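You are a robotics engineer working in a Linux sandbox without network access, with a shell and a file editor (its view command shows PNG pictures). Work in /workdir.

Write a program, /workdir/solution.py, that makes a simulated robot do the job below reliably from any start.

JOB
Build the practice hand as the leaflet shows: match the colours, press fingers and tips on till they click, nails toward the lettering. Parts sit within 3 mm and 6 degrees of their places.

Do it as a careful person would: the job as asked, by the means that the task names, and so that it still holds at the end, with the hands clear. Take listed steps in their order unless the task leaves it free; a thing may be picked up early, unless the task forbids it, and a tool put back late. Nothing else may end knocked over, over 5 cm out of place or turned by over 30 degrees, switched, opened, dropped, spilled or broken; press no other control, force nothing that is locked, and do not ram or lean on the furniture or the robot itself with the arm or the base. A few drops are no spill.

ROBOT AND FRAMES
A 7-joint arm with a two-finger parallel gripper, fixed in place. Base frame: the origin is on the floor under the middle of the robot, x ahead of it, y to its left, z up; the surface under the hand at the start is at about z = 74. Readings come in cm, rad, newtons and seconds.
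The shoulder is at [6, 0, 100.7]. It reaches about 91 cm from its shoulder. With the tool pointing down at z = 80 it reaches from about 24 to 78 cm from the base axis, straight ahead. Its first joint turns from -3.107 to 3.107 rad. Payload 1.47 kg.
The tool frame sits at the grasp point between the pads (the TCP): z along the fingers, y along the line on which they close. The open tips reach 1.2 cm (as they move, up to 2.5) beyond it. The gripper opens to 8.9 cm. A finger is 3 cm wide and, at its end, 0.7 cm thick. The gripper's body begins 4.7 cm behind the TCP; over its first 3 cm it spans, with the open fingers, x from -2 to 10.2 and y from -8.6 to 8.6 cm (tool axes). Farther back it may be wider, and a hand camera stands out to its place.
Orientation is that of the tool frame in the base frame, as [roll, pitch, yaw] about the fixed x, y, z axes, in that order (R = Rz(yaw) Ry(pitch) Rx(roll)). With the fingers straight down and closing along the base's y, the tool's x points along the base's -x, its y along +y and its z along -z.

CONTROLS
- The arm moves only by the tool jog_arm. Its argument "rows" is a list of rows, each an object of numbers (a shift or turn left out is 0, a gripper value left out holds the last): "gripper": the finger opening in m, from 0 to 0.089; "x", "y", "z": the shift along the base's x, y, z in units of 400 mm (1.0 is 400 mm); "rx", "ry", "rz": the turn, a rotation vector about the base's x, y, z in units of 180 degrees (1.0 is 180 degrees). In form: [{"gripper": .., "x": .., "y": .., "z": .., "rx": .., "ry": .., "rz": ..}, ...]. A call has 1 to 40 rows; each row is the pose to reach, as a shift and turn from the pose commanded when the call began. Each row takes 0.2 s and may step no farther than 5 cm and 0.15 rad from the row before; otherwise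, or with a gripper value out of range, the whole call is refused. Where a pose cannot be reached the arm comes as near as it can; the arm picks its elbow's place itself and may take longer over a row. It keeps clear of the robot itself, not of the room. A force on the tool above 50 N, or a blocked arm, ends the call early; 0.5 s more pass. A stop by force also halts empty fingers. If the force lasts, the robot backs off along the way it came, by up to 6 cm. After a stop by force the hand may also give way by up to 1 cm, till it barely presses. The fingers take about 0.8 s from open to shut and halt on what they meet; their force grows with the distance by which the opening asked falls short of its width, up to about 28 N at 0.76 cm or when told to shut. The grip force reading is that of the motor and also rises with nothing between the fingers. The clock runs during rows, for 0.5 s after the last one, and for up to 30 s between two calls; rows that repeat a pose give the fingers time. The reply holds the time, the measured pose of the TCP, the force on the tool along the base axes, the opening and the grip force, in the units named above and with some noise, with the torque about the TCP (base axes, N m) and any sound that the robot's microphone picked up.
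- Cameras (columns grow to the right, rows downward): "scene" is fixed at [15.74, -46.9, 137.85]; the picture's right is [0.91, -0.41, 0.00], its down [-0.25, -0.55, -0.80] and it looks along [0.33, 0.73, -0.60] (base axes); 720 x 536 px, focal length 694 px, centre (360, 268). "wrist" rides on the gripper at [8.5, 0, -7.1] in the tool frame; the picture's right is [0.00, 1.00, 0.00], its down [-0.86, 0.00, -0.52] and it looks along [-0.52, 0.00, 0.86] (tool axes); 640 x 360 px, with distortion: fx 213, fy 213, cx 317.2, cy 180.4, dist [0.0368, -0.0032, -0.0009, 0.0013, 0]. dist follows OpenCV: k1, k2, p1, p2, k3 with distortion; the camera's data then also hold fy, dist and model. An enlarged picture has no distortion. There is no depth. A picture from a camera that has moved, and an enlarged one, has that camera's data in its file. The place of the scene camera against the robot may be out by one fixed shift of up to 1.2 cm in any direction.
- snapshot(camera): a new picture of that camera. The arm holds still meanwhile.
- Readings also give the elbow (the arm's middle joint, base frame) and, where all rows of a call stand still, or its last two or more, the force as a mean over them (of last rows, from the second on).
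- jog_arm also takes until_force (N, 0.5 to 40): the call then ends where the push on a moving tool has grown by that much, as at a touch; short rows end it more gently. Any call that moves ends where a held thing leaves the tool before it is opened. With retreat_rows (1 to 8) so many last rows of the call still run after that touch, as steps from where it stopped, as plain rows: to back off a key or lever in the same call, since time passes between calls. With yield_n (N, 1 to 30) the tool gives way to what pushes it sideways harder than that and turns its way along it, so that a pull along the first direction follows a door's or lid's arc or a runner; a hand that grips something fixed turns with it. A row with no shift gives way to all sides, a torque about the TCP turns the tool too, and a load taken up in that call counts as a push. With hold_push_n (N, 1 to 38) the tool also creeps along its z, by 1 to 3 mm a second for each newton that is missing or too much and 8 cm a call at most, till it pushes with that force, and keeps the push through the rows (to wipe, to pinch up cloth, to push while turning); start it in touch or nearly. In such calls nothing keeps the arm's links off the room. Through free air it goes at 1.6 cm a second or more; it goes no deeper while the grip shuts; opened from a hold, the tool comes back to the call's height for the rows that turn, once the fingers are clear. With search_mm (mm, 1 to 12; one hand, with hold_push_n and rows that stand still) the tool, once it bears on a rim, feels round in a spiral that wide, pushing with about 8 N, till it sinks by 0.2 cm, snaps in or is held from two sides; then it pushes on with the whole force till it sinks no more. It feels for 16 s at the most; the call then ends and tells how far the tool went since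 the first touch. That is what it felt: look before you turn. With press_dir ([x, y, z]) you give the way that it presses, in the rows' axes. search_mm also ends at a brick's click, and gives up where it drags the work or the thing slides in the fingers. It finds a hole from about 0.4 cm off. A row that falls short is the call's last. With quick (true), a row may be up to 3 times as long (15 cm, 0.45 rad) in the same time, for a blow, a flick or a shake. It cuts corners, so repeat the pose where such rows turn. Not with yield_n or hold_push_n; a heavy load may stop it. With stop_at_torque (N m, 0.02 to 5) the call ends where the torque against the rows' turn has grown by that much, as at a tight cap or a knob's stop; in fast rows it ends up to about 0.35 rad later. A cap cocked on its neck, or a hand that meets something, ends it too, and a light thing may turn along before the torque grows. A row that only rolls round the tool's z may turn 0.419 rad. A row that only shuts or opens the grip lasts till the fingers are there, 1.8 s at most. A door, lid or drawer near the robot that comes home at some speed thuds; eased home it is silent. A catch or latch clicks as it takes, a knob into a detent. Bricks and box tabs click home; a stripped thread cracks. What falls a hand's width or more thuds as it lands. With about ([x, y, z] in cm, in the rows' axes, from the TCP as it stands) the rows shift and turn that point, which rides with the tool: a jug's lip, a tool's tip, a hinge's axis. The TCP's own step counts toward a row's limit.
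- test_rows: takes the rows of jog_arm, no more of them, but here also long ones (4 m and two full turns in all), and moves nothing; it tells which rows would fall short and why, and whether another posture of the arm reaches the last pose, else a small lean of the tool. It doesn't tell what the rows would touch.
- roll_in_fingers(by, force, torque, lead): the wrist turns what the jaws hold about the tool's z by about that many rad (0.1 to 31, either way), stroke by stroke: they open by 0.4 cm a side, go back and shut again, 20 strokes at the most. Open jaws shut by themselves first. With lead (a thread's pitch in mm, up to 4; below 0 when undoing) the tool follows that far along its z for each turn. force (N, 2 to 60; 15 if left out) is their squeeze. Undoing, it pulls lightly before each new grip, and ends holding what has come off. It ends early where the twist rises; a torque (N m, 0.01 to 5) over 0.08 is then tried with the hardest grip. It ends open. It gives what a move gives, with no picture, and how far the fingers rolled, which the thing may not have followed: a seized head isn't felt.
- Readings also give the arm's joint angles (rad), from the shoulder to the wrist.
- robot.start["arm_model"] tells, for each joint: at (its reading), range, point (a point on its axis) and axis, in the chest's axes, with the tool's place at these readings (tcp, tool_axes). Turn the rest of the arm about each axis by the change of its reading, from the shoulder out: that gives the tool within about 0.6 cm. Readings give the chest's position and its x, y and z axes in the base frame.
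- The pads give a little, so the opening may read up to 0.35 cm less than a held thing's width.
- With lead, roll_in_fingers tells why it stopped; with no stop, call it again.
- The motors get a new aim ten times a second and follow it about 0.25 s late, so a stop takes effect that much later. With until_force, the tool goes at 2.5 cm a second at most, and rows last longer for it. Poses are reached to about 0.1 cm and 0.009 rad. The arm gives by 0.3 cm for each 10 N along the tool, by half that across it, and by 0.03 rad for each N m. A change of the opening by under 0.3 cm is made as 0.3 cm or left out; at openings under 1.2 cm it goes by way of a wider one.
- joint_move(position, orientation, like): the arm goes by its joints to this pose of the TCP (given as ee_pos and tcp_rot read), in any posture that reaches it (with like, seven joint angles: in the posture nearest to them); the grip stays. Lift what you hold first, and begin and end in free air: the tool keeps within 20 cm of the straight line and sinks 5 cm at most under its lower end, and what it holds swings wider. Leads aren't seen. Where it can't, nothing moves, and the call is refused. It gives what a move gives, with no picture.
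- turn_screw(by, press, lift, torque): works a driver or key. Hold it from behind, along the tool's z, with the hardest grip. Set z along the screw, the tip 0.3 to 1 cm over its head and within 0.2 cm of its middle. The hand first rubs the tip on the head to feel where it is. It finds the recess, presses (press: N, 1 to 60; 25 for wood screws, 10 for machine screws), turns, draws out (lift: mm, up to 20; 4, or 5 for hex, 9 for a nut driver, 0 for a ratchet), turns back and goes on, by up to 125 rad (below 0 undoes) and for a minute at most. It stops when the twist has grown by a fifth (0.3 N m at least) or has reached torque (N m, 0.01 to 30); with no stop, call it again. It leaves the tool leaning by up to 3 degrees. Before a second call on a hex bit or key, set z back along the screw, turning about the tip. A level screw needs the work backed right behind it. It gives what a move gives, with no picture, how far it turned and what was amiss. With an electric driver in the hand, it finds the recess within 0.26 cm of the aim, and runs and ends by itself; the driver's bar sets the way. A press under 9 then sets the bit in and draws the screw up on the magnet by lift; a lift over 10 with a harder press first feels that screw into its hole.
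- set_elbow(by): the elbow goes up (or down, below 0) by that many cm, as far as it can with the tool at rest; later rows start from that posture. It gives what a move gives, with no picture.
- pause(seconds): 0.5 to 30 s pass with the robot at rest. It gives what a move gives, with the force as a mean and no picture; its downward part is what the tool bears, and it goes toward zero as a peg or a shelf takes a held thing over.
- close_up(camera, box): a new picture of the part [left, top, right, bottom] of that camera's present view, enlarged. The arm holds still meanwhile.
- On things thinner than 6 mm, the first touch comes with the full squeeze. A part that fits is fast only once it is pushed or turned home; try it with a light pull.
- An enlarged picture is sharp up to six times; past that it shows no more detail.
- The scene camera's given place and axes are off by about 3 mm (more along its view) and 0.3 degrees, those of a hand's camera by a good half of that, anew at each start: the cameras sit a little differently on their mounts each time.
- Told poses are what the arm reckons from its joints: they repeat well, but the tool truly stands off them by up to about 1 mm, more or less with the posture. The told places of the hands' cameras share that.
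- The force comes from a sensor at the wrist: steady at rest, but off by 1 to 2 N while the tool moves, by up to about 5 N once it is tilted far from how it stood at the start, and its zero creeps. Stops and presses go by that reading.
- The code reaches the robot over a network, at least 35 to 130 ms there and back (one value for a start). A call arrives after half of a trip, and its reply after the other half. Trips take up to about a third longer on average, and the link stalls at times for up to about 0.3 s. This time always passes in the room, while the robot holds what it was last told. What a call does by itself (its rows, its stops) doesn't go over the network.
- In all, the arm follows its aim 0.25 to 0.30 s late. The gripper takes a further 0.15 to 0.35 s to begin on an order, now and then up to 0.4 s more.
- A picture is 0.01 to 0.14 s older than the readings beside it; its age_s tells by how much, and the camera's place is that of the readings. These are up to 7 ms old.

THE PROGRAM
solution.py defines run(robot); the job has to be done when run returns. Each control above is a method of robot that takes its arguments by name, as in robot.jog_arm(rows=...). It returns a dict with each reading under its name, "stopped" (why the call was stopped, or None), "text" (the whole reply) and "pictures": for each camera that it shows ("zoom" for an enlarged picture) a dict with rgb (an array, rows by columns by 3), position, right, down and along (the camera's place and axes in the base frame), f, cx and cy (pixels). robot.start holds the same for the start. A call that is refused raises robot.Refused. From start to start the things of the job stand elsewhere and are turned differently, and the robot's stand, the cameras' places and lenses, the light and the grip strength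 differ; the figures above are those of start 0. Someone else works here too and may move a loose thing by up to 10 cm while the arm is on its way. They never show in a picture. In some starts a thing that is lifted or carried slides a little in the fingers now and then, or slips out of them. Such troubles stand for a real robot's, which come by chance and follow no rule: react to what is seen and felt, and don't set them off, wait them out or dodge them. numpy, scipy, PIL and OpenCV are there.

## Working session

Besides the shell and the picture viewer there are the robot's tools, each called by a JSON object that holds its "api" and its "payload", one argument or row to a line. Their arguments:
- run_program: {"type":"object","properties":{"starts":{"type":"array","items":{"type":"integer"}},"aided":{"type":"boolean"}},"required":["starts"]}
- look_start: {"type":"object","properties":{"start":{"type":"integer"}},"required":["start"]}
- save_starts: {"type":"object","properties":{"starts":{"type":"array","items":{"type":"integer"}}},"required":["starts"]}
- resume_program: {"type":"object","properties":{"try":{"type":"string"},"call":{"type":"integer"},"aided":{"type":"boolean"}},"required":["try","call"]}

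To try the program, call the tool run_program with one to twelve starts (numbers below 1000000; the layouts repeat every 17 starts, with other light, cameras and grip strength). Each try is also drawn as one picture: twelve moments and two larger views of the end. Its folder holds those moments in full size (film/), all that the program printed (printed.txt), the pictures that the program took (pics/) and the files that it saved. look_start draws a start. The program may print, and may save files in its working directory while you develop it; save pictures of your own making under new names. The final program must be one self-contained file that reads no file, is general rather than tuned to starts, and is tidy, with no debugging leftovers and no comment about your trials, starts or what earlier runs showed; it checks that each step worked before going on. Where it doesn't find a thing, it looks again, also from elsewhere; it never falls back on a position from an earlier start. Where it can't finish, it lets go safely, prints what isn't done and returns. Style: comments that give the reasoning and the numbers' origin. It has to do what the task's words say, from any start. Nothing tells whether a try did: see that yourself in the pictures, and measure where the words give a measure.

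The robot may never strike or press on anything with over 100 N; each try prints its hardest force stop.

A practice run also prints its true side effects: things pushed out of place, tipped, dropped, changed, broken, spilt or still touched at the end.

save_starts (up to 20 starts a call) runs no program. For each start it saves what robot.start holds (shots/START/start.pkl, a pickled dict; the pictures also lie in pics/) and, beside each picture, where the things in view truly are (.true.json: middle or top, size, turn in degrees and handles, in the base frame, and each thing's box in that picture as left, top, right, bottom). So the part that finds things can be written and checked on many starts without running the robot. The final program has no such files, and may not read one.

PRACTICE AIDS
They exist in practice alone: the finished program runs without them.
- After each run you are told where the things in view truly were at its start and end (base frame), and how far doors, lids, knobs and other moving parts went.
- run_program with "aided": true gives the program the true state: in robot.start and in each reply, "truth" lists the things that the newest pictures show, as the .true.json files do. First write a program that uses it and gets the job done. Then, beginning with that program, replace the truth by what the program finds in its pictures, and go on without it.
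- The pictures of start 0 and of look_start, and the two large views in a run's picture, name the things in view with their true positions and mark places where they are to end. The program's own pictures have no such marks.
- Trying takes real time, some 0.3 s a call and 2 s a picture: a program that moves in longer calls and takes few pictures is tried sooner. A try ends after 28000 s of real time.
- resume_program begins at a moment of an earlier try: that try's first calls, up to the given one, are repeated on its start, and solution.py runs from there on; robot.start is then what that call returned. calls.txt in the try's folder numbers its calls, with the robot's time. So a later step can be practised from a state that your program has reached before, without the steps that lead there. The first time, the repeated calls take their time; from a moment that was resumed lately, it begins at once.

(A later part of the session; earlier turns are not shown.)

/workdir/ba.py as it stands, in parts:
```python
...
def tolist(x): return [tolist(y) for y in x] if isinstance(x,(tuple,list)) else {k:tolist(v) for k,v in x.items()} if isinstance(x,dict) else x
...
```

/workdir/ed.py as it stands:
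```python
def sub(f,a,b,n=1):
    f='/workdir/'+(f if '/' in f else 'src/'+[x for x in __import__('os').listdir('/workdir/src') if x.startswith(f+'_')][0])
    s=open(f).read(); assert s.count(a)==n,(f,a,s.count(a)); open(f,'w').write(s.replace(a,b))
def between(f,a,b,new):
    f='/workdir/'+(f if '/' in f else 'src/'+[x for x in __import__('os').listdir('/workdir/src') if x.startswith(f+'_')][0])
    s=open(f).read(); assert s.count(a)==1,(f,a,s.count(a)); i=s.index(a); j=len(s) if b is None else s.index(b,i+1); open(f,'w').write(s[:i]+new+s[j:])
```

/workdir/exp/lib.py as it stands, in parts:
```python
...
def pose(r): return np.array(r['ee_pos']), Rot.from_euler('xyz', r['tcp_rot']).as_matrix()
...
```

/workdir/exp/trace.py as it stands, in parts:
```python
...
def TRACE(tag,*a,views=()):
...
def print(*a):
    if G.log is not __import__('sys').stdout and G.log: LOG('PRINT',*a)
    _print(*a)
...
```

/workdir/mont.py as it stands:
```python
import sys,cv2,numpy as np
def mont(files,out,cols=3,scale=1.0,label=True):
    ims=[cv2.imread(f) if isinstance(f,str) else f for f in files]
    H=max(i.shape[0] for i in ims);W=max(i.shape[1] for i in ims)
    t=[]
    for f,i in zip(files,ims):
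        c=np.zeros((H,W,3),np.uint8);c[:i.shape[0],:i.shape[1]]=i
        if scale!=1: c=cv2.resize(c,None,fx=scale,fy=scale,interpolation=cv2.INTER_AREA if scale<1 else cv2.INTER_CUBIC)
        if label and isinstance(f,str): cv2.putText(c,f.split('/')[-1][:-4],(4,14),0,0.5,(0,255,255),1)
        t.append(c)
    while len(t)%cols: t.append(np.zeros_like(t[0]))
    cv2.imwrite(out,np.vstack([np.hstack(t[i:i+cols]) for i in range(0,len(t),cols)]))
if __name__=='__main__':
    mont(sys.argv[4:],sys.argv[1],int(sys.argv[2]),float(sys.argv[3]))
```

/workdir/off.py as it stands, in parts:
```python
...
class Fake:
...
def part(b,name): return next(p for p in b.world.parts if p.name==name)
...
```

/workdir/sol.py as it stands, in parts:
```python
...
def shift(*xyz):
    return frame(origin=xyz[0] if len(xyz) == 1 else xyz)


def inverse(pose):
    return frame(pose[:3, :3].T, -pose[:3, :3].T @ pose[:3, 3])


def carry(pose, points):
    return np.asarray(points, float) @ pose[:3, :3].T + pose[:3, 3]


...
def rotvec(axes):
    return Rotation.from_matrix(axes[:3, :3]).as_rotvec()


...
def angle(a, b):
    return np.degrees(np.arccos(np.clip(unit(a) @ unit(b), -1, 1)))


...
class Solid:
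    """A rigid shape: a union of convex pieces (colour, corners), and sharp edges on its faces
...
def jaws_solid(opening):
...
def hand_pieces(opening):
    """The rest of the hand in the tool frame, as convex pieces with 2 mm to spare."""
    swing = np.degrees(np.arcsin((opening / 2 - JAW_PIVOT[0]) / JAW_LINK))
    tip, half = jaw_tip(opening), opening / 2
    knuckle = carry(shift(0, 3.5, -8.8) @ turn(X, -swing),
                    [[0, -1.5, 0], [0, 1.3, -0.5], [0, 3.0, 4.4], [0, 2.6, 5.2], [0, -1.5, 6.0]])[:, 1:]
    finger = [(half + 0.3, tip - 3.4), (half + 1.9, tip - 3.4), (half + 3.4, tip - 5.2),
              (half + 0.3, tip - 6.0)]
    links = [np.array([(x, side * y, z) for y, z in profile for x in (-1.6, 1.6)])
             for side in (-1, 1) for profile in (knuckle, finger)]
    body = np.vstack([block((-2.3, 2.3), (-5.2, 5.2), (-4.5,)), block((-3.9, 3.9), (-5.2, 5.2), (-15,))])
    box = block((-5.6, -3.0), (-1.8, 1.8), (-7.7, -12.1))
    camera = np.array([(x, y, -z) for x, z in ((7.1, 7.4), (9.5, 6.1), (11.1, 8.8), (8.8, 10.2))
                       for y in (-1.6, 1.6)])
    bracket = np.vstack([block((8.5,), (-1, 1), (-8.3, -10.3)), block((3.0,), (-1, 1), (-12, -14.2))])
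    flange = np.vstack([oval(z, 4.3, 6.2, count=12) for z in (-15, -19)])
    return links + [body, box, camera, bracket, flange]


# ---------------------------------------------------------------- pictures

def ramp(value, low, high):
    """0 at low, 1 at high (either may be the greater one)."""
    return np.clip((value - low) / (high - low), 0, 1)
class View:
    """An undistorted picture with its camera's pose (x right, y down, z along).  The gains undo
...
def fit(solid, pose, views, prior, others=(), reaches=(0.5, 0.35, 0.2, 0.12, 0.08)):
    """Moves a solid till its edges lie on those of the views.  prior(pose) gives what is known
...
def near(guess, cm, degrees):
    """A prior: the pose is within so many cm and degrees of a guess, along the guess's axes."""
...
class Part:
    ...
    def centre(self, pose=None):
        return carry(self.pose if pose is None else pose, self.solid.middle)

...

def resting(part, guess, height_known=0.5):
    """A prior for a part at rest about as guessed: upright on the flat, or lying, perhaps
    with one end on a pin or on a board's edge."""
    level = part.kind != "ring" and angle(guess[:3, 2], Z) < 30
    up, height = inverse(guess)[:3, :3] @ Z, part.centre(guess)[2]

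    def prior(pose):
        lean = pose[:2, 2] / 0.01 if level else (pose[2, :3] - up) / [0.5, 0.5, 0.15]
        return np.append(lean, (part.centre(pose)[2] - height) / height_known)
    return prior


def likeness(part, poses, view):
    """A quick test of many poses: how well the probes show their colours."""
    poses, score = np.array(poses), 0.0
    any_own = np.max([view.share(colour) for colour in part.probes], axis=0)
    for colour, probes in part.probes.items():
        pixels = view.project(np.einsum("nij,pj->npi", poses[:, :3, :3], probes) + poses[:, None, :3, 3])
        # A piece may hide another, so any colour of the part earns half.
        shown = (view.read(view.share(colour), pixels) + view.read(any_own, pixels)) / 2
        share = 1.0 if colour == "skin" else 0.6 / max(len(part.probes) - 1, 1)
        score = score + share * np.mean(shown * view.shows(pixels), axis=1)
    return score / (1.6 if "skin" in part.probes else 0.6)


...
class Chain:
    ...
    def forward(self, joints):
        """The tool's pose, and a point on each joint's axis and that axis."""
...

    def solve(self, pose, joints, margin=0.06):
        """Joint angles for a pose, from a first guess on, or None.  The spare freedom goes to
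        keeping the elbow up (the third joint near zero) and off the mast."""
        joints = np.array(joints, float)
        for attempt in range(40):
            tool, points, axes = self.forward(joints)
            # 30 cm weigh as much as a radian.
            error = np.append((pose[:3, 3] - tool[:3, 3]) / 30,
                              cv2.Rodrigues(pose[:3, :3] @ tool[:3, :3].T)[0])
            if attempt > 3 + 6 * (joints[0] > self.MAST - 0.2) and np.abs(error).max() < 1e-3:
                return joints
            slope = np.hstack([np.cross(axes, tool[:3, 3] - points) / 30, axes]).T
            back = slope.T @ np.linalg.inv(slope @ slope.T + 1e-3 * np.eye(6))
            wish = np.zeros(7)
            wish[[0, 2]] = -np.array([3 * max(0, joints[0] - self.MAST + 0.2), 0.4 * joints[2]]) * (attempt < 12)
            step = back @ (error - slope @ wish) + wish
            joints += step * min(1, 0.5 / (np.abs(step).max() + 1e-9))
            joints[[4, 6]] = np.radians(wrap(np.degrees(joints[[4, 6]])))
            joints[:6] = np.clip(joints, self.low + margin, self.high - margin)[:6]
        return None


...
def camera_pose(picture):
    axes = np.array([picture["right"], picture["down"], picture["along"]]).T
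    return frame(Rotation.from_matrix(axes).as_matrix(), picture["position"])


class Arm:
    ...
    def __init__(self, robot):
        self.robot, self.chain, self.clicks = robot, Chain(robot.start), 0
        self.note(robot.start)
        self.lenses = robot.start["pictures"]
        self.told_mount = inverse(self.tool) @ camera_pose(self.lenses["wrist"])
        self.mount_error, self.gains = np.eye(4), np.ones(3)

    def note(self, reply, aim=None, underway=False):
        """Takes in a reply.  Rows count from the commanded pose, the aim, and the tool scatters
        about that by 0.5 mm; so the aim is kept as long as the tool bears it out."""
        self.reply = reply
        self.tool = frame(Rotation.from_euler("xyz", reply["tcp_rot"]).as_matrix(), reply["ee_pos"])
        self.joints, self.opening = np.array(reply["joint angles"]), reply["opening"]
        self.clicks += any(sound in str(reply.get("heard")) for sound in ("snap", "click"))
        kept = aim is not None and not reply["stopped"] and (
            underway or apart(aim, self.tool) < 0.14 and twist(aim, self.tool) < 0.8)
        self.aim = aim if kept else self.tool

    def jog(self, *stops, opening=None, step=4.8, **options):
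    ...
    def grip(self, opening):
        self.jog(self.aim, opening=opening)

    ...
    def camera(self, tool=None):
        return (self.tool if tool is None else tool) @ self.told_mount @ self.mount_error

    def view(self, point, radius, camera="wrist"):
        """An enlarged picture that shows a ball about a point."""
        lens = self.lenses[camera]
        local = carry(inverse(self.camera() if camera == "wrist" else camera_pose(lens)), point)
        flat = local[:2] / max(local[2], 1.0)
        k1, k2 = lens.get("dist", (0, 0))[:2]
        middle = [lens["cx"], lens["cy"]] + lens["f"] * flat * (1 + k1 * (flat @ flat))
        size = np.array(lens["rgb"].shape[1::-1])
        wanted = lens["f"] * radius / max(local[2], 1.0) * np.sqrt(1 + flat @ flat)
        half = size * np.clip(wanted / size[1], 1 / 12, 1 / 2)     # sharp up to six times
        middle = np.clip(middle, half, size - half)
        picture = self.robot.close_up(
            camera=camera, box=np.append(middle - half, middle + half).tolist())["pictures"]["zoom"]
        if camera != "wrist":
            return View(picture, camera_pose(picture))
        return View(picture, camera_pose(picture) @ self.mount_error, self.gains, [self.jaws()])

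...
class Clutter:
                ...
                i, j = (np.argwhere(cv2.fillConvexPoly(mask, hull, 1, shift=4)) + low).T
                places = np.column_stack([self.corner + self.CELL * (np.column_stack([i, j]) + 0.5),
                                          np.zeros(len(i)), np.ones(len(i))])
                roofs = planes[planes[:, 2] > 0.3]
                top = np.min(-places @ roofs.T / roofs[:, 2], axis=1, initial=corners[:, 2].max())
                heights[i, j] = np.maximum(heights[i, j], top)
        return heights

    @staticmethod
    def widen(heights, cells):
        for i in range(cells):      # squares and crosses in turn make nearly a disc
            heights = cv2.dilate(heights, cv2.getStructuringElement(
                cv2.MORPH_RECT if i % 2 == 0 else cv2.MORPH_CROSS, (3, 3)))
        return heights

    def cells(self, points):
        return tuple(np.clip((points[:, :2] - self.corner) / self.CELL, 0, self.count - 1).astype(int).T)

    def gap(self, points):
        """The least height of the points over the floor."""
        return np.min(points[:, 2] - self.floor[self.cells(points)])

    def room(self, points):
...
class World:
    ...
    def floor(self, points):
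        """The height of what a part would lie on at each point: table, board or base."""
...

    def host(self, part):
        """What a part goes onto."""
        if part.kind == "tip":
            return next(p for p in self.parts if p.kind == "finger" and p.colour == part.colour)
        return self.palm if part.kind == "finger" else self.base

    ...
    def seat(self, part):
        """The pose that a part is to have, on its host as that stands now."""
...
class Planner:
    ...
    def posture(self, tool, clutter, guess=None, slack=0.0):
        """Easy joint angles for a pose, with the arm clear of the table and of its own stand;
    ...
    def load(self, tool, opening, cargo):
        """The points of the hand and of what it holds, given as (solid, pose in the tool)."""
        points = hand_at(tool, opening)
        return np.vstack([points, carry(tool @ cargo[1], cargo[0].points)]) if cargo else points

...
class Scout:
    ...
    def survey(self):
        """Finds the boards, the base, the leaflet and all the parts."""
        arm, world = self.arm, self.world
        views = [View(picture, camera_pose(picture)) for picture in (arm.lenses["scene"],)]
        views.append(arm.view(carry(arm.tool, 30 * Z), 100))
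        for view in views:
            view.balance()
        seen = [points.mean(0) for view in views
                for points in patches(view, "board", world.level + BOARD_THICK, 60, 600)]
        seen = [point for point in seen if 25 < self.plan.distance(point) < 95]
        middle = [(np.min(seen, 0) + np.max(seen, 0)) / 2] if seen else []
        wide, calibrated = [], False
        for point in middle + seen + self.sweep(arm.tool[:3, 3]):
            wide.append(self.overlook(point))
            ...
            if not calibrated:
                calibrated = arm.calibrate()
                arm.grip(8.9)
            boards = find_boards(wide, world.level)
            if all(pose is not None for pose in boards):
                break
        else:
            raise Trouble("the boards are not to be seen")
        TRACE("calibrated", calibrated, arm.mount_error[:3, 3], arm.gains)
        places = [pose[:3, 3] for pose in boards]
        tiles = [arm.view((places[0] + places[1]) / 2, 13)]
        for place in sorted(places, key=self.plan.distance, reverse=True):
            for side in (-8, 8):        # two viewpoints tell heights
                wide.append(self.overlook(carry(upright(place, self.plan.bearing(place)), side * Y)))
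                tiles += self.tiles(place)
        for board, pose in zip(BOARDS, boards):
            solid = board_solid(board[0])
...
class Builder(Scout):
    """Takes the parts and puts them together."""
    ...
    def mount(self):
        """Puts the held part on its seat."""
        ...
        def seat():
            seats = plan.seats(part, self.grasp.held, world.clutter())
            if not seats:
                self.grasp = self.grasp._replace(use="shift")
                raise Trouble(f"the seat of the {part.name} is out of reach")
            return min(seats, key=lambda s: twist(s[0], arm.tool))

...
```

```bash
cd /workdir && cat solution.py | tail -40; grep -E "travelled" runs/016_start0/log.txt | awk '{print}' | cut -c1-120 | tail -32; grep -E "seated" runs/016_start*/log.txt | cut -c1-170
```

```text
    if G.log is not __import__('sys').stdout and G.log: LOG('PRINT',*a)
    _print(*a)
_bi=Builder.__init__
def _binit(s,robot):
    _bi(s,robot); G.b=s
    if RESUME:
        restore(s,pickle.load(open('/workdir/runs/%s/state/%d.pkl'%RESUME,'rb'))); s.survey=lambda:None; G.n=RESUME[1]
Builder.__init__=_binit
_bb=Builder.build
def _build(s,part):
    if STOP and part.name==STOP: TRACE('build',part,0); raise SystemExit
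    if not part.built: _bb(s,part)
Builder.build=_build
_run=run
def run(robot):
    G.log=open('log.txt','w')
    if RESUME:
        st=pickle.load(open('/workdir/runs/%s/start.pkl'%RESUME[0],'rb')); robot.start['arm_model']=st['arm_model']; now=dict(robot.start); robot.start.update(st)
    pickle.dump(dict(robot.start),open('start.pkl','wb'))
    spy=Spy(robot)
    if RESUME:
        _an=Arm.__init__
        def _ainit(s,r): _an(s,r); s.note(robot.jog_arm(rows=[dict(z=0.0)]))
        Arm.__init__=_ainit
    try: _run(spy)
    except SystemExit: pass
    except Exception: LOG(traceback.format_exc()); _print(traceback.format_exc()[-600:])
    LOG('END cpu %.0f'%time.process_time())
STOP=''
RESUME=('016_start0',32)
def _run(robot):
    b=Builder(robot); arm=b.arm; p=b.world.base; out=[]
    top=carry(p.pose,5.4*Z)
    for yaw,slant in [(y,s) for y in range(0,360,45) for s in (0,36)]:
        try: b.face(top,yaw,slant,16,10)
        except Trouble as e: print(e); continue
        t0=arm.tool; aim=arm.aim; arm.note(robot.pause(seconds=0.5),arm.aim)
        v=arm.view(top,2.0)
        out.append(dict(t0=t0,aim=aim,tool=arm.tool,cam=v.pose@inverse(arm.mount_error),rgb=v.raw,f=v.f,c=v.centre,q=arm.joints))
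    pickle.dump(dict(out=out,base=p.pose,gains=arm.gains),open('exp.pkl','wb'))
327 t462  travelled 3 [0.4 0.4 -0.0 2.0 0.0 0.7 0.6] [-0.4 0.0 0.4 -0.0 -0.3 0.0 0.2]
334 t477  travelled 28 [0.2 0.7 0.2 1.3 -0.0 1.5 -2.8] [-0.5 0.2 0.8 -0.0 -0.5 0.1 0.3]
338 t480  travelled 7 [0.2 0.4 0.2 2.0 -0.1 0.8 -2.7] [-0.8 0.3 0.9 -0.0 -0.6 0.2 0.4]
345 t491  travelled 23 [0.5 -0.3 0.0 2.4 0.0 0.9 -0.3] [-1.1 -0.3 1.0 -0.0 0.5 0.1 -0.4]
348 t494  travelled 4 [0.6 0.0 0.0 2.0 0.0 1.1 -0.3] [-1.6 -0.2 1.5 -0.0 0.2 0.0 -0.2]
360 t514  travelled 15 [-0.1 -0.2 0.0 2.5 0.1 0.6 -0.4] [-0.9 -0.1 0.9 -0.0 0.3 0.1 -0.3]
364 t517  travelled 4 [-0.1 0.3 0.0 2.1 0.0 0.8 -0.2] [-0.7 0.1 0.8 -0.0 -0.4 0.0 0.3]
372 t530  travelled 26 [0.3 0.3 0.2 1.8 -0.0 1.2 -2.7] [-0.9 0.5 1.2 -0.0 -0.7 0.2 0.5]
375 t537  travelled 25 [0.3 0.5 0.1 2.0 -0.0 0.7 -1.4] [-0.8 0.3 0.9 -0.0 -0.7 0.2 0.5]
381 t548  travelled 24 [0.5 0.1 -0.0 2.1 -0.0 0.9 0.4] [-0.9 0.1 1.0 -0.0 -0.2 0.0 0.2]
385 t550  travelled 3 [0.4 0.4 -0.0 2.0 0.0 0.8 0.4] [-0.7 0.1 0.8 -0.0 -0.5 0.1 0.3]
392 t560  travelled 12 [0.5 -0.3 0.0 2.5 0.0 0.9 -0.4] [-0.8 -0.1 0.7 -0.0 0.4 0.1 -0.3]
395 t561  travelled 3 [0.6 -0.1 0.0 2.1 -0.0 1.1 -0.3] [-1.0 -0.1 1.0 0.0 0.1 0.0 -0.1]
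408 t581  travelled 14 [0.1 -0.3 -0.0 2.7 0.1 0.5 -0.2] [-0.6 -0.1 0.7 -0.0 0.4 0.1 -0.3]
412 t583  travelled 4 [0.1 0.2 -0.0 2.3 -0.0 0.7 0.1] [-0.7 0.1 0.7 -0.0 -0.3 0.0 0.2]
420 t594  travelled 8 [0.3 0.3 -0.0 2.2 0.1 0.7 0.3] [-0.7 0.1 0.7 -0.0 -0.4 0.0 0.3]
426 t601  travelled 3 [0.4 -0.2 -0.0 2.6 -0.2 0.5 0.6] [-0.7 -0.1 0.7 0.0 0.3 -0.0 -0.2]
430 t605  travelled 12 [0.3 0.6 -0.0 1.7 0.1 1.3 0.2] [-0.5 0.1 0.6 -0.0 -0.3 0.0 0.2]
437 t614  travelled 8 [0.2 0.6 -0.0 1.7 0.2 1.2 0.4] [-0.5 0.1 0.6 0.0 -0.3 -0.0 0.2]
443 t622  travelled 7 [0.4 -0.1 -0.0 2.6 -0.2 0.5 0.6] [-0.6 -0.0 0.6 0.0 0.2 -0.0 -0.2]
447 t625  travelled 6 [0.3 0.6 -0.0 1.6 0.1 1.3 0.2] [-0.4 0.1 0.5 -0.0 -0.3 0.0 0.2]
454 t633  travelled 5 [0.2 0.6 -0.0 1.7 0.3 1.2 0.5] [-0.4 0.0 0.4 0.0 -0.3 -0.0 0.2]
460 t644  travelled 18 [-0.0 0.2 0.1 2.2 0.3 0.8 -1.7] [-0.7 0.1 0.8 0.0 -0.2 -0.0 0.2]
464 t647  travelled 10 [0.4 0.5 0.0 1.8 -0.4 1.2 -0.6] [-0.5 0.1 0.5 -0.0 -0.3 0.1 0.2]
471 t656  travelled 6 [0.5 0.6 0.0 1.8 -0.4 1.1 -0.6] [-0.5 0.1 0.5 -0.0 -0.3 0.1 0.2]
477 t665  travelled 14 [0.4 -0.1 -0.0 2.5 -0.0 0.5 0.1] [-0.6 -0.0 0.6 0.0 0.1 -0.0 -0.1]
481 t667  travelled 4 [0.4 0.3 -0.0 2.1 0.0 0.7 0.3] [-0.5 0.0 0.5 -0.0 -0.3 0.0 0.2]
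489 t680  travelled 27 [0.3 0.2 0.2 1.9 -0.0 1.2 -2.7] [-0.9 0.3 1.0 -0.0 -0.4 0.1 0.3]
493 t692  travelled 52 [0.6 -0.1 -0.1 2.2 -0.0 1.1 2.8] [-1.3 -0.2 1.2 -0.0 0.4 0.1 -0.3]
505 t710  travelled 7 [0.3 0.1 -0.1 2.3 -0.3 0.9 2.0] [-1.1 0.0 1.1 -0.0 -0.1 0.0 0.1]
509 t713  travelled 7 [-0.3 0.2 -0.0 2.3 0.6 0.8 0.9] [-1.1 0.2 1.1 0.0 -0.6 -0.1 0.4]
516 t726  travelled 33 [0.1 0.5 -0.0 2.3 1.9 1.0 -2.8] [-1.3 0.9 1.0 0.1 -2.8 -1.1 1.8]
runs/016_start0/log.txt:127 t167 seated palm [-0.03 0.01 -0.05] [-0.2 0.0 -0.3] T(0) d[-0.04 -0.05 -0.06] tilt 0/0 yaw -131/-131
runs/016_start0/log.txt:187 t244 seated red finger [0.03 -0.16 0.10] [-1.4 0.4 0.9] T(0) d[-0.01 0.02 -0.07] tilt 1/0 yaw -129/153
runs/016_start0/log.txt:254 t364 seated red tip [-0.01 0.06 0.04] [0.5 -0.1 0.3] T(0) d[0.04 0.03 0.05] tilt 1/0 yaw -130/-129
runs/016_start0/log.txt:256 t366 seated red tip [-0.01 0.01 0.05] [0.4 0.3 0.3] T(0) d[0.00 0.05 0.06] tilt 1/0 yaw -130/-129
runs/016_start0/log.txt:298 t418 seated orange finger [-0.04 -0.07 0.06] [0.0 -0.2 -0.5] T(0) d[0.01 -0.07 -0.14] tilt 0/0 yaw -131/-33
runs/016_start0/log.txt:359 t509 seated green finger [-0.03 0.08 0.10] [-0.1 -0.5 0.3] T(0) d[0.01 -0.07 -0.09] tilt 0/0 yaw -128/158
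runs/016_start0/log.txt:407 t577 seated blue finger [-0.03 -0.02 0.13] [-0.0 -0.4 0.9] T(0) d[-0.05 -0.06 -0.10] tilt 0/0 yaw -129/54
runs/016_start0/log.txt:504 t707 seated purple finger [-0.01 -0.03 0.12] [-0.4 -0.1 0.6] T(0) d[-0.00 -0.20 -0.12] tilt 0/0 yaw -129/106
runs/016_start9/log.txt:77 t86 seated palm [-0.02 0.03 -0.12] [-0.1 0.1 -0.3] T(0) d[0.02 0.03 -0.19] tilt 0/0 yaw -26/-26
runs/016_start9/log.txt:121 t148 seated red finger [-0.04 -0.19 0.03] [-1.8 0.6 -0.2] T(0) d[0.02 -0.14 -0.23] tilt 2/0 yaw -26/-102
runs/016_start9/log.txt:207 t268 seated red tip [-0.10 0.07 0.04] [0.0 -0.3 5.0] T(0) d[0.01 0.08 -0.10] tilt 0/1 yaw -21/-21
runs/016_start9/log.txt:209 t270 seated red tip [-0.01 0.02 0.10] [-0.1 0.4 -0.0] T(0) d[0.09 -0.02 -0.05] tilt 1/1 yaw -26/-21
runs/016_start9/log.txt:254 t332 seated orange finger [-0.01 0.06 -0.04] [-0.3 0.1 0.4] T(0) d[0.05 -0.13 -0.32] tilt 0/0 yaw -26/-91
runs/016_start9/log.txt:299 t398 seated green finger [-0.01 0.05 0.05] [0.3 -0.2 0.9] T(0) d[0.02 -0.07 -0.27] tilt 0/0 yaw -26/-18
runs/016_start9/log.txt:342 t455 seated blue finger [-0.01 0.04 0.01] [-0.2 -0.3 0.1] T(0) d[0.10 -0.09 -0.27] tilt 0/0 yaw -26/-130
runs/016_start9/log.txt:385 t516 seated purple finger [-0.05 0.05 0.05] [-0.5 -0.2 0.2] T(0) d[-0.02 0.11 -0.34] tilt 0/0 yaw -26/169
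runs/016_start9/log.txt:430 t593 seated orange tip [0.05 0.17 0.10] [-0.7 -0.2 0.4] T(0) d[-0.02 0.08 -0.15] tilt 1/1 yaw -26/-28
runs/016_start9/log.txt:432 t594 seated orange tip [0.14 0.19 0.14] [-0.1 -0.3 -3.0] T(0) d[0.05 0.04 -0.11] tilt 0/1 yaw -29/-28
runs/016_start9/log.txt:480 t667 seated green tip [0.00 0.00 0.00] [0.0 0.0 0.0] T(0) d[0.08 -0.16 -0.19] tilt 0/1 yaw -26/-25
runs/016_start9/log.txt:482 t669 seated green tip [0.05 0.10 -0.00] [0.3 0.4 -2.3] T(0) d[0.18 -0.11 -0.19] tilt 1/1 yaw -28/-25
runs/016_start9/log.txt:541 t744 seated blue tip [0.00 0.00 0.00] [0.0 0.0 0.0] T(0) d[-1.24 17.79 17.56] tilt 0/93 yaw -26/82
runs/016_start9/log.txt:543 t747 seated blue tip [0.00 0.00 0.00] [0.0 0.0 0.0] T(0) d[-1.24 17.79 17.56] tilt 0/92 yaw -26/82
runs/016_start9/log.txt:590 t829 seated purple tip [-0.05 0.24 0.04] [1.0 -0.3 -3.7] T(0) d[0.10 0.22 -0.24] tilt 1/2 yaw -30/-27
runs/016_start9/log.txt:592 t832 seated purple tip [0.01 0.15 0.03] [1.0 -0.6 -3.4] T(0) d[0.10 0.12 -0.26] tilt 2/2 yaw -29/-27
```

```bash
cd /workdir && grep -h -E "joi |REFUSED" runs/01[1-5]*/log.txt | cut -c1-260 | head -40; python3 - <<'E'
import pickle
s=pickle.load(open('/workdir/runs/016_start0/start.pkl','rb'))
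print(s['arm_model']); print([k for k in s])
E
```

```text
4 t6   . joi   [40.94 21.45 108.16] F [0.9 0.7 -0.5] o 8.88 0.00  
11 t12   . joi   [49.89 38.29 105.24] F [0.3 0.5 -1.1] o 8.88 0.00  
18 t15   . joi   [38.93 48.13 109.22] F [0.5 0.6 -1.0] o 8.88 0.00  
25 t19   . joi   [43.00 -4.68 105.32] F [1.0 0.6 0.4] o 8.88 0.00  
32 t22   . joi   [42.18 9.05 109.22] F [1.1 0.6 -0.7] o 8.88 0.00  
45 t41   . joi   [59.44 43.62 89.43] F [0.1 -0.3 0.4] o 8.88 0.10  
50 t45   . joi   [55.32 42.45 83.61] F [1.5 1.2 -0.2] o 4.99 0.00  
60 t62   . joi   [50.09 32.03 86.31] F [0.1 -0.5 -0.3] o 4.39 27.50  
63 t66   . joi   [44.17 25.22 83.09] F [0.7 0.8 -2.3] o 4.39 27.80  
76 t78   . joi   [50.48 49.42 97.80] F [-0.4 0.1 -3.1] o 5.40 0.30  
77 t80   . joi   [55.06 47.35 100.87] F [0.1 0.0 -0.5] o 5.40 0.00  
92 t96   . joi   [39.44 19.37 92.08] F [0.2 0.1 -1.2] o 3.07 28.50  
4 t5   . joi   [15.28 52.47 107.86] F [0.1 -0.1 0.2] o 8.88 0.10  
11 t11   . joi   [8.23 69.56 105.40] F [0.0 -0.5 0.0] o 8.88 0.10  
25 t20   . joi   [35.17 34.65 105.37] F [0.5 -0.3 0.1] o 8.88 0.00  
32 t24   . joi   [23.18 41.89 109.37] F [0.3 -0.2 -0.1] o 8.88 0.00  
45 t36   REFUSED joint_move it found no way there; nothing moved
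46 t36   REFUSED joint_move it found no way there; nothing moved
47 t36   REFUSED joint_move it found no way there; nothing moved
48 t36   REFUSED joint_move it found no way there; nothing moved
49 t36   REFUSED joint_move it found no way there; nothing moved
50 t36   REFUSED joint_move it found no way there; nothing moved
51 t36   REFUSED joint_move it found no way there; nothing moved
52 t36   REFUSED joint_move it found no way there; nothing moved
4 t6   . joi   [40.90 21.48 108.10] F [0.5 0.6 -0.6] o 8.88 0.00  
11 t12   . joi   [49.86 38.19 106.79] F [0.7 0.4 -0.8] o 8.88 0.00  
17 t15   . joi   [39.04 47.89 106.74] F [0.5 0.4 -0.7] o 8.88 0.00  
23 t18   . joi   [42.98 -4.64 106.79] F [1.0 0.6 0.1] o 8.88 0.00  
29 t21   . joi   [42.12 9.12 106.73] F [0.7 0.4 -0.1] o 8.88 0.10  
35 t33   . joi   [57.61 36.09 88.18] F [0.0 -0.2 -0.5] o 8.88 0.10  
40 t37   . joi   [55.00 42.42 83.55] F [1.0 0.8 -0.5] o 5.59 0.00  
42 t40   . joi   [57.09 36.06 88.20] F [-0.3 0.1 -0.3] o 5.59 0.10  
47 t43   . joi   [55.07 42.44 83.52] F [1.0 0.7 -0.7] o 5.59 0.00  
54 t59   . joi   [50.01 32.05 86.26] F [0.0 0.0 0.1] o 4.39 27.80  
57 t62   . joi   [44.20 25.22 83.09] F [0.9 0.8 -2.4] o 4.39 27.70  
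69 t76   . joi   [50.71 50.69 98.33] F [0.0 0.6 -2.9] o 5.40 0.00  {'stops so far': '1, the hardest at 50 N'}
70 t78   . joi   [55.26 47.52 100.92] F [-0.2 0.2 -0.6] o 5.40 0.10  {'stops so far': '1, the hardest at 50 N'}
83 t92   . joi   [39.31 19.45 88.20] F [0.1 0.3 -1.3] o 3.07 27.70  {'stops so far': '1, the hardest at 50 N'}
99 t110   . joi   [49.31 -4.55 94.56] F [0.5 0.4 -0.4] o 4.20 0.00  {'stops so far': '1, the hardest at 50 N'}
105 t115   . joi   [51.81 0.37 80.67] F [0.7 0.6 -2.6] o 2.71 0.00  {'stops so far': '1, the hardest at 50 N'}
{'at': [0.90757, 0.02548, 0.01641, 1.93889, -0.00105, 1.17757, -2.21779], 'range': [[-3.05433, 3.05433], [-2.02458, 2.05949], [-3.05433, 3.05433], [-0.05236, 3.15905], [-3.05433, 3.05433], [-1.65806, 3.10669], [-3.05433, 3.05433]], 'point': [[6.0, 0.0, 0.0], [6.0, 0.0, 0.0], [6.46, 0.59, 29.29], [9.62, 4.78, 29.16], [30.47, 32.39, 23.18], [30.47, 32.39, 23.18], [35.05, 38.45, 13.47]], 'axis': [[0.0, 0.0, 1.0], [-0.788, 0.6157, 0.0], [0.0157, 0.0201, 0.9997], [-0.798, 0.6026, 0.0004], [0.5564, 0.7371, -0.3836], [-0.7983, 0.6023, -0.0005], [0.0002, -0.0006, -1.0]], 'slides': [False, False, False, False, False, False, False], 'tcp': [35.06, 38.44, -1.51], 'tool_axes': [[-1.0, -0.0007, -0.0002], [-0.0007, 1.0, -0.0006], [0.0002, -0.0006, -1.0]]}
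['stopped', 'text', 'time_s', 'ee_pos', 'tcp_rot', 'wrist_force', 'ft_torque', 'opening', 'grip_force', 'joint angles', 'elbow', 'chest position', 'chest axes', 'truth', 'pictures', 'arm_model']
```

```bash
cd /workdir && python3 - <<'E'
from off import *
d=pickle.load(open('runs/018_start0/exp.pkl','rb'))
b=Builder(Fake('018_start0'))
for o in d['out']:
    m=inverse(o['tool']@b.arm.told_mount)@o['cam']
    print(m[:3,3].round(3), np.degrees(rotvec(m)).round(3), o['f'],o['c'], (o['tool'][:3,3]-o['aim'][:3,3]).round(3), o['q'].round(1))
E
cat runs/016_start9/*.txt 2>/dev/null | grep -i -E "side effect|truly|at its end" | head; ls runs/016_start9
```

```text
[0.01 0.01 0.04] [ 0.04 -0.01 -0.  ] 1257.9 [314.3 665.2] [ 0.04 -0.04 -0.02] [ 0.6  0.4 -0.1  1.8  0.1  1.1 -2.7]
[ 0.01 -0.02  0.01] [ 0.05  0.07 -0.09] 1276.2 [309.9 338.3] [ 0.03 -0.09 -0.03] [ 0.8  0.  -0.1  2.4 -0.2  0.6 -2.4]
[ 0.07 -0.05  0.01] [ 0.17  0.   -0.02] 1259.8 [317.6 662.1] [-0.02 -0.04  0.01] [ 1.2  0.5 -0.7  1.7  0.3  1.2  2.6]
[ 0.07 -0.05 -0.03] [ 0.15 -0.01 -0.07] 1276.2 [317.5 336.9] [ 0.   -0.05  0.03] [ 1.3  0.  -0.7  2.4  0.2  0.6  2.5]
[ 0.12 -0.06  0.04] [ 0.12 -0.03 -0.07] 1264.4 [316.4 658.3] [ 0.02 -0.09 -0.  ] [ 1.3  0.4 -0.6  1.9  0.1  1.   2.2]
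[ 0.12 -0.04  0.01] [ 0.2   0.02 -0.01] 1276.2 [312.8 336. ] [ 0.07 -0.05 -0.  ] [ 1.1  0.1 -0.6  2.3  0.4  0.7  1.8]
[ 0.16 -0.01  0.01] [0.15 0.05 0.07] 1260.6 [319.7 660.1] [ 0.05 -0.05  0.01] [ 1.3  0.1 -0.5  2.2 -0.2  0.8  1.7]
[ 0.17 -0.02  0.01] [0.13 0.05 0.1 ] 1276.2 [315.2 341.7] [ 0.   -0.02  0.08] [ 1.   0.2 -0.5  2.2  0.4  0.9  1.1]
[0.18 0.05 0.03] [0.08 0.17 0.13] 1257.9 [316.6 661.4] [ 0.03 -0.03 -0.04] [ 1.2 -0.1 -0.5  2.5 -0.3  0.6  1. ]
[0.14 0.04 0.03] [0.11 0.13 0.04] 1276.2 [322.1 341.7] [-0.06 -0.06 -0.  ] [ 1.   0.2 -0.5  2.   0.3  1.1  0.4]
[0.13 0.12 0.09] [ 0.02  0.06 -0.04] 1264.4 [320.6 666.8] [-0.01 -0.01  0.06] [ 1.  -0.2 -0.5  2.6 -0.1  0.5 -0.2]
[0.12 0.07 0.08] [0.05 0.16 0.06] 1276.2 [326.5 342.1] [ 0.04 -0.07  0.03] [ 1.   0.3 -0.5  2.   0.1  1.1 -0.3]
[0.05 0.09 0.09] [-0.01  0.07  0.03] 1256.1 [319.4 670.1] [ 0.03 -0.06  0.03] [ 0.8 -0.  -0.4  2.4  0.2  0.7 -1.4]
[0.04 0.07 0.12] [-0.01  0.14  0.06] 1276.2 [322.3 344.1] [ 0.03 -0.04  0.02] [ 1.   0.2 -0.3  2.1 -0.1  1.  -0.9]
[-0.    0.07  0.04] [-0.02  0.05 -0.01] 1258.8 [318.2 666.7] [ 0.01 -0.06 -0.02] [ 0.6  0.2 -0.3  2.1  0.3  1.  -2.2]
[-0.01  0.03  0.07] [-0.01  0.17 -0.03] 1276.2 [317.3 342.1] [ 0.01 -0.02  0.05] [ 0.9  0.1 -0.2  2.2 -0.3  0.8 -1.5]
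calls.txt
film
film.png
fits
log.txt
ov
pics
printed.txt
solution.py
start.pkl
state
```

```bash
cd /workdir && cp -r src src_bak1 && python3 - <<'E'
from ed import *
# --- robot
sub('f','''        self.aim = aim if kept else self.tool
''','''        self.aim, self.still = aim if kept else self.tool, False

    def settle(self):
        """The reply to a move comes while the tool still swings by up to 1 mm: waits for it to
        stand.  The next rows then count from where it really is."""
        if not self.still:
            self.note(self.robot.pause(seconds=0.5))
            self.still = True
''')
between('f','    def view(self, point, radius, camera="wrist"):',None,'''    def view(self, point, radius):
        """An enlarged picture from the hand's camera that shows a ball about a point."""
        self.settle()
        local = carry(inverse(self.camera()), point)
        flat = local[:2] / max(local[2], 1.0)
        lens = self.lens
        middle = [lens["cx"], lens["cy"]] + lens["f"] * flat * (1 + lens["dist"][0] * (flat @ flat))
        size = np.array(lens["rgb"].shape[1::-1])
        wanted = lens["f"] * radius / max(local[2], 1.0) * np.sqrt(1 + flat @ flat)
        half = size * np.clip(wanted / size[1], 1 / 12, 1 / 2)     # sharp up to six times
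        middle = np.clip(middle, half, size - half)
        reply = self.robot.close_up(camera="wrist", box=np.append(middle - half, middle + half).tolist())
        # The camera's place comes from the tool's pose, not from the picture's data: the two
        # differ by about 1 mm, and it is the tool that has to be aimed.
        hand = [(jaws_solid(self.opening), self.tool), (knuckles_solid(self.opening), self.tool)]
        return View(reply["pictures"]["zoom"], self.camera(), self.gains, hand)

    def calibrate(self):
        """Finds how the hand's camera sits on its mount, from the jaws that it sees."""
        self.grip(4.0)
        view = self.view(carry(self.tool, [0, 0, 1.8]), 1.9)
        jaws, view.hand = view.hand[0], []
        # The mount is told to 0.2 degrees, but only to 2 or 3 mm.
        seen, quality = fit(*jaws, [view], near(self.tool, 0.3, 0.05),
                            reaches=(0.5, 0.4, 0.3, 0.2, 0.1, 0.05, 0.04))
        TRACE("jaws", quality, (inverse(self.tool) @ seen)[:3, 3])
        if quality > 0.7:
            self.mount = inverse(seen) @ view.pose
        return quality > 0.7

    def lift_elbow(self):
        """The arm lets its elbow drift sideways, and then its wrist may flip: sets it up again."""
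        best = self.chain.solve(self.tool, self.joints)
        if best is not None:
            sag = self.chain.forward(best)[1][3, 2] - self.chain.forward(self.joints)[1][3, 2]
            if sag > 0.6:
                self.note(self.robot.set_elbow(by=float(sag)), self.aim)
                TRACE("elbow", sag, self.joints - best)

    def swing(self, pose, joints):
        """Goes to a pose by the joints, which also sets the posture."""
        self.note(self.robot.joint_move(
            position=pose[:3, 3].tolist(), like=joints.tolist(),
            orientation=Rotation.from_matrix(pose[:3, :3]).as_euler("xyz").tolist()))
''')
sub('f','''        self.lenses = robot.start["pictures"]
        self.told_mount = inverse(self.tool) @ camera_pose(self.lenses["wrist"])
        self.mount_error, self.gains = np.eye(4), np.ones(3)
''','''        self.lens = robot.start["pictures"]["wrist"]
        self.mount, self.gains = inverse(self.tool) @ camera_pose(self.lens), np.ones(3)
''')
sub('f','''@ self.told_mount @ self.mount_error''','@ self.mount')
sub('b','''    return links + [body, box, camera, bracket, flange]
''','''    return links + [body, box, camera, bracket, flange]


def knuckles_solid(opening):
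    """The links and the body behind the jaws, which hide a part of the hand camera's view."""
    return Solid([(None, piece) for piece in hand_pieces(opening)[:5]])
''')
sub('i','''        views = [View(picture, camera_pose(picture)) for picture in (arm.lenses["scene"],)]
        views.append(arm.view(carry(arm.tool, 30 * Z), 100))
''','''        scene = arm.robot.start["pictures"]["scene"]
        views = [View(scene, camera_pose(scene)), arm.view(carry(arm.tool, 30 * Z), 100)]
''')
sub('i','''TRACE("calibrated", calibrated, arm.mount_error[:3, 3], arm.gains)''','''TRACE("calibrated", calibrated, arm.mount[:3, 3], arm.gains)''')
# --- chain
sub('e','''    def solve(self''','''    @staticmethod
    def strain(joints):
        """A cost for postures near a stretched elbow, a straight wrist or the wrist's stops."""
        return (0.5 * max(0, 1.0 - joints[3]) + 0.3 * max(0, abs(joints[4]) - 1.2) + 0.5 * max(0, 0.6 - joints[5])
                + 0.02 * abs(joints[6]) + 0.4 * max(0, abs(joints[6]) - 2.2))

    def solve(self''')
# --- priors
between('d','def resting(','def likeness','''def resting(part, guess, height_known=0.5):
    """A prior for a part at rest about as guessed: upright on the flat, or lying, perhaps
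    with one end on a pin or on a board's edge."""
    level = part.kind != "ring" and angle(guess[:3, 2], Z) < 30
    up, height = inverse(guess)[:3, :3] @ Z, part.centre(guess)[2]

    def prior(pose):
        lean = pose[:2, 2] / 0.003 if level else (pose[2, :3] - up) / [0.5, 0.5, 0.15]
        return np.append(lean, (part.centre(pose)[2] - height) / height_known)
    return prior


''')
sub('g','''    def host(self, part):''','''    def on_floor(self, part, pose, cm=np.inf):
        """A prior for a loose part within so many cm of a pose.  One picture tells a height far
        worse than the floor does, unless the part lies on others."""
        points = carry(pose, part.solid.points)
        gap = np.min(points[:, 2] - self.floor(points))
        known = 0.25 if abs(gap) > 0.4 else 0.04 if pose[2, 2] > 0.99 else 0.08
        rests = resting(part, shift(-gap * Z * (abs(gap) <= 0.4)) @ pose, known)
        return lambda new: np.append(rests(new), (part.centre(new) - part.centre(pose))[:2] / cm)

    def on_seat(self, part, cm, yaw=1.0):
        """A prior for a part that is built in, within so many cm and degrees of yaw of where it
        was last seen.  Its height is that of its seat."""
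        guess = part.pose.copy()
        guess[2, 3] = self.level if part is self.base else self.seat(part)[2, 3]
        lean = dict(base=0.05, ring=0.2, palm=0.3).get(part.kind, 0.6)
        return near(guess, [cm, cm, 0.03], [lean, lean, yaw])

    def host(self, part):''')
E
grep -n "mount_error\|told_mount\|lenses\|arm.jaws" src/*.py exp/trace.py off.py
```

```text
exp/trace.py:50:        mount=b.arm.mount_error,gains=b.arm.gains,holds=b.holds and b.holds.name,grasp=b.grasp and tuple(b.grasp),tool=b.arm.tool,joints=b.arm.joints,opening=b.arm.opening,n=G.n)
exp/trace.py:56:    b.arm.mount_error,b.arm.gains=st['mount'],st['gains']
```

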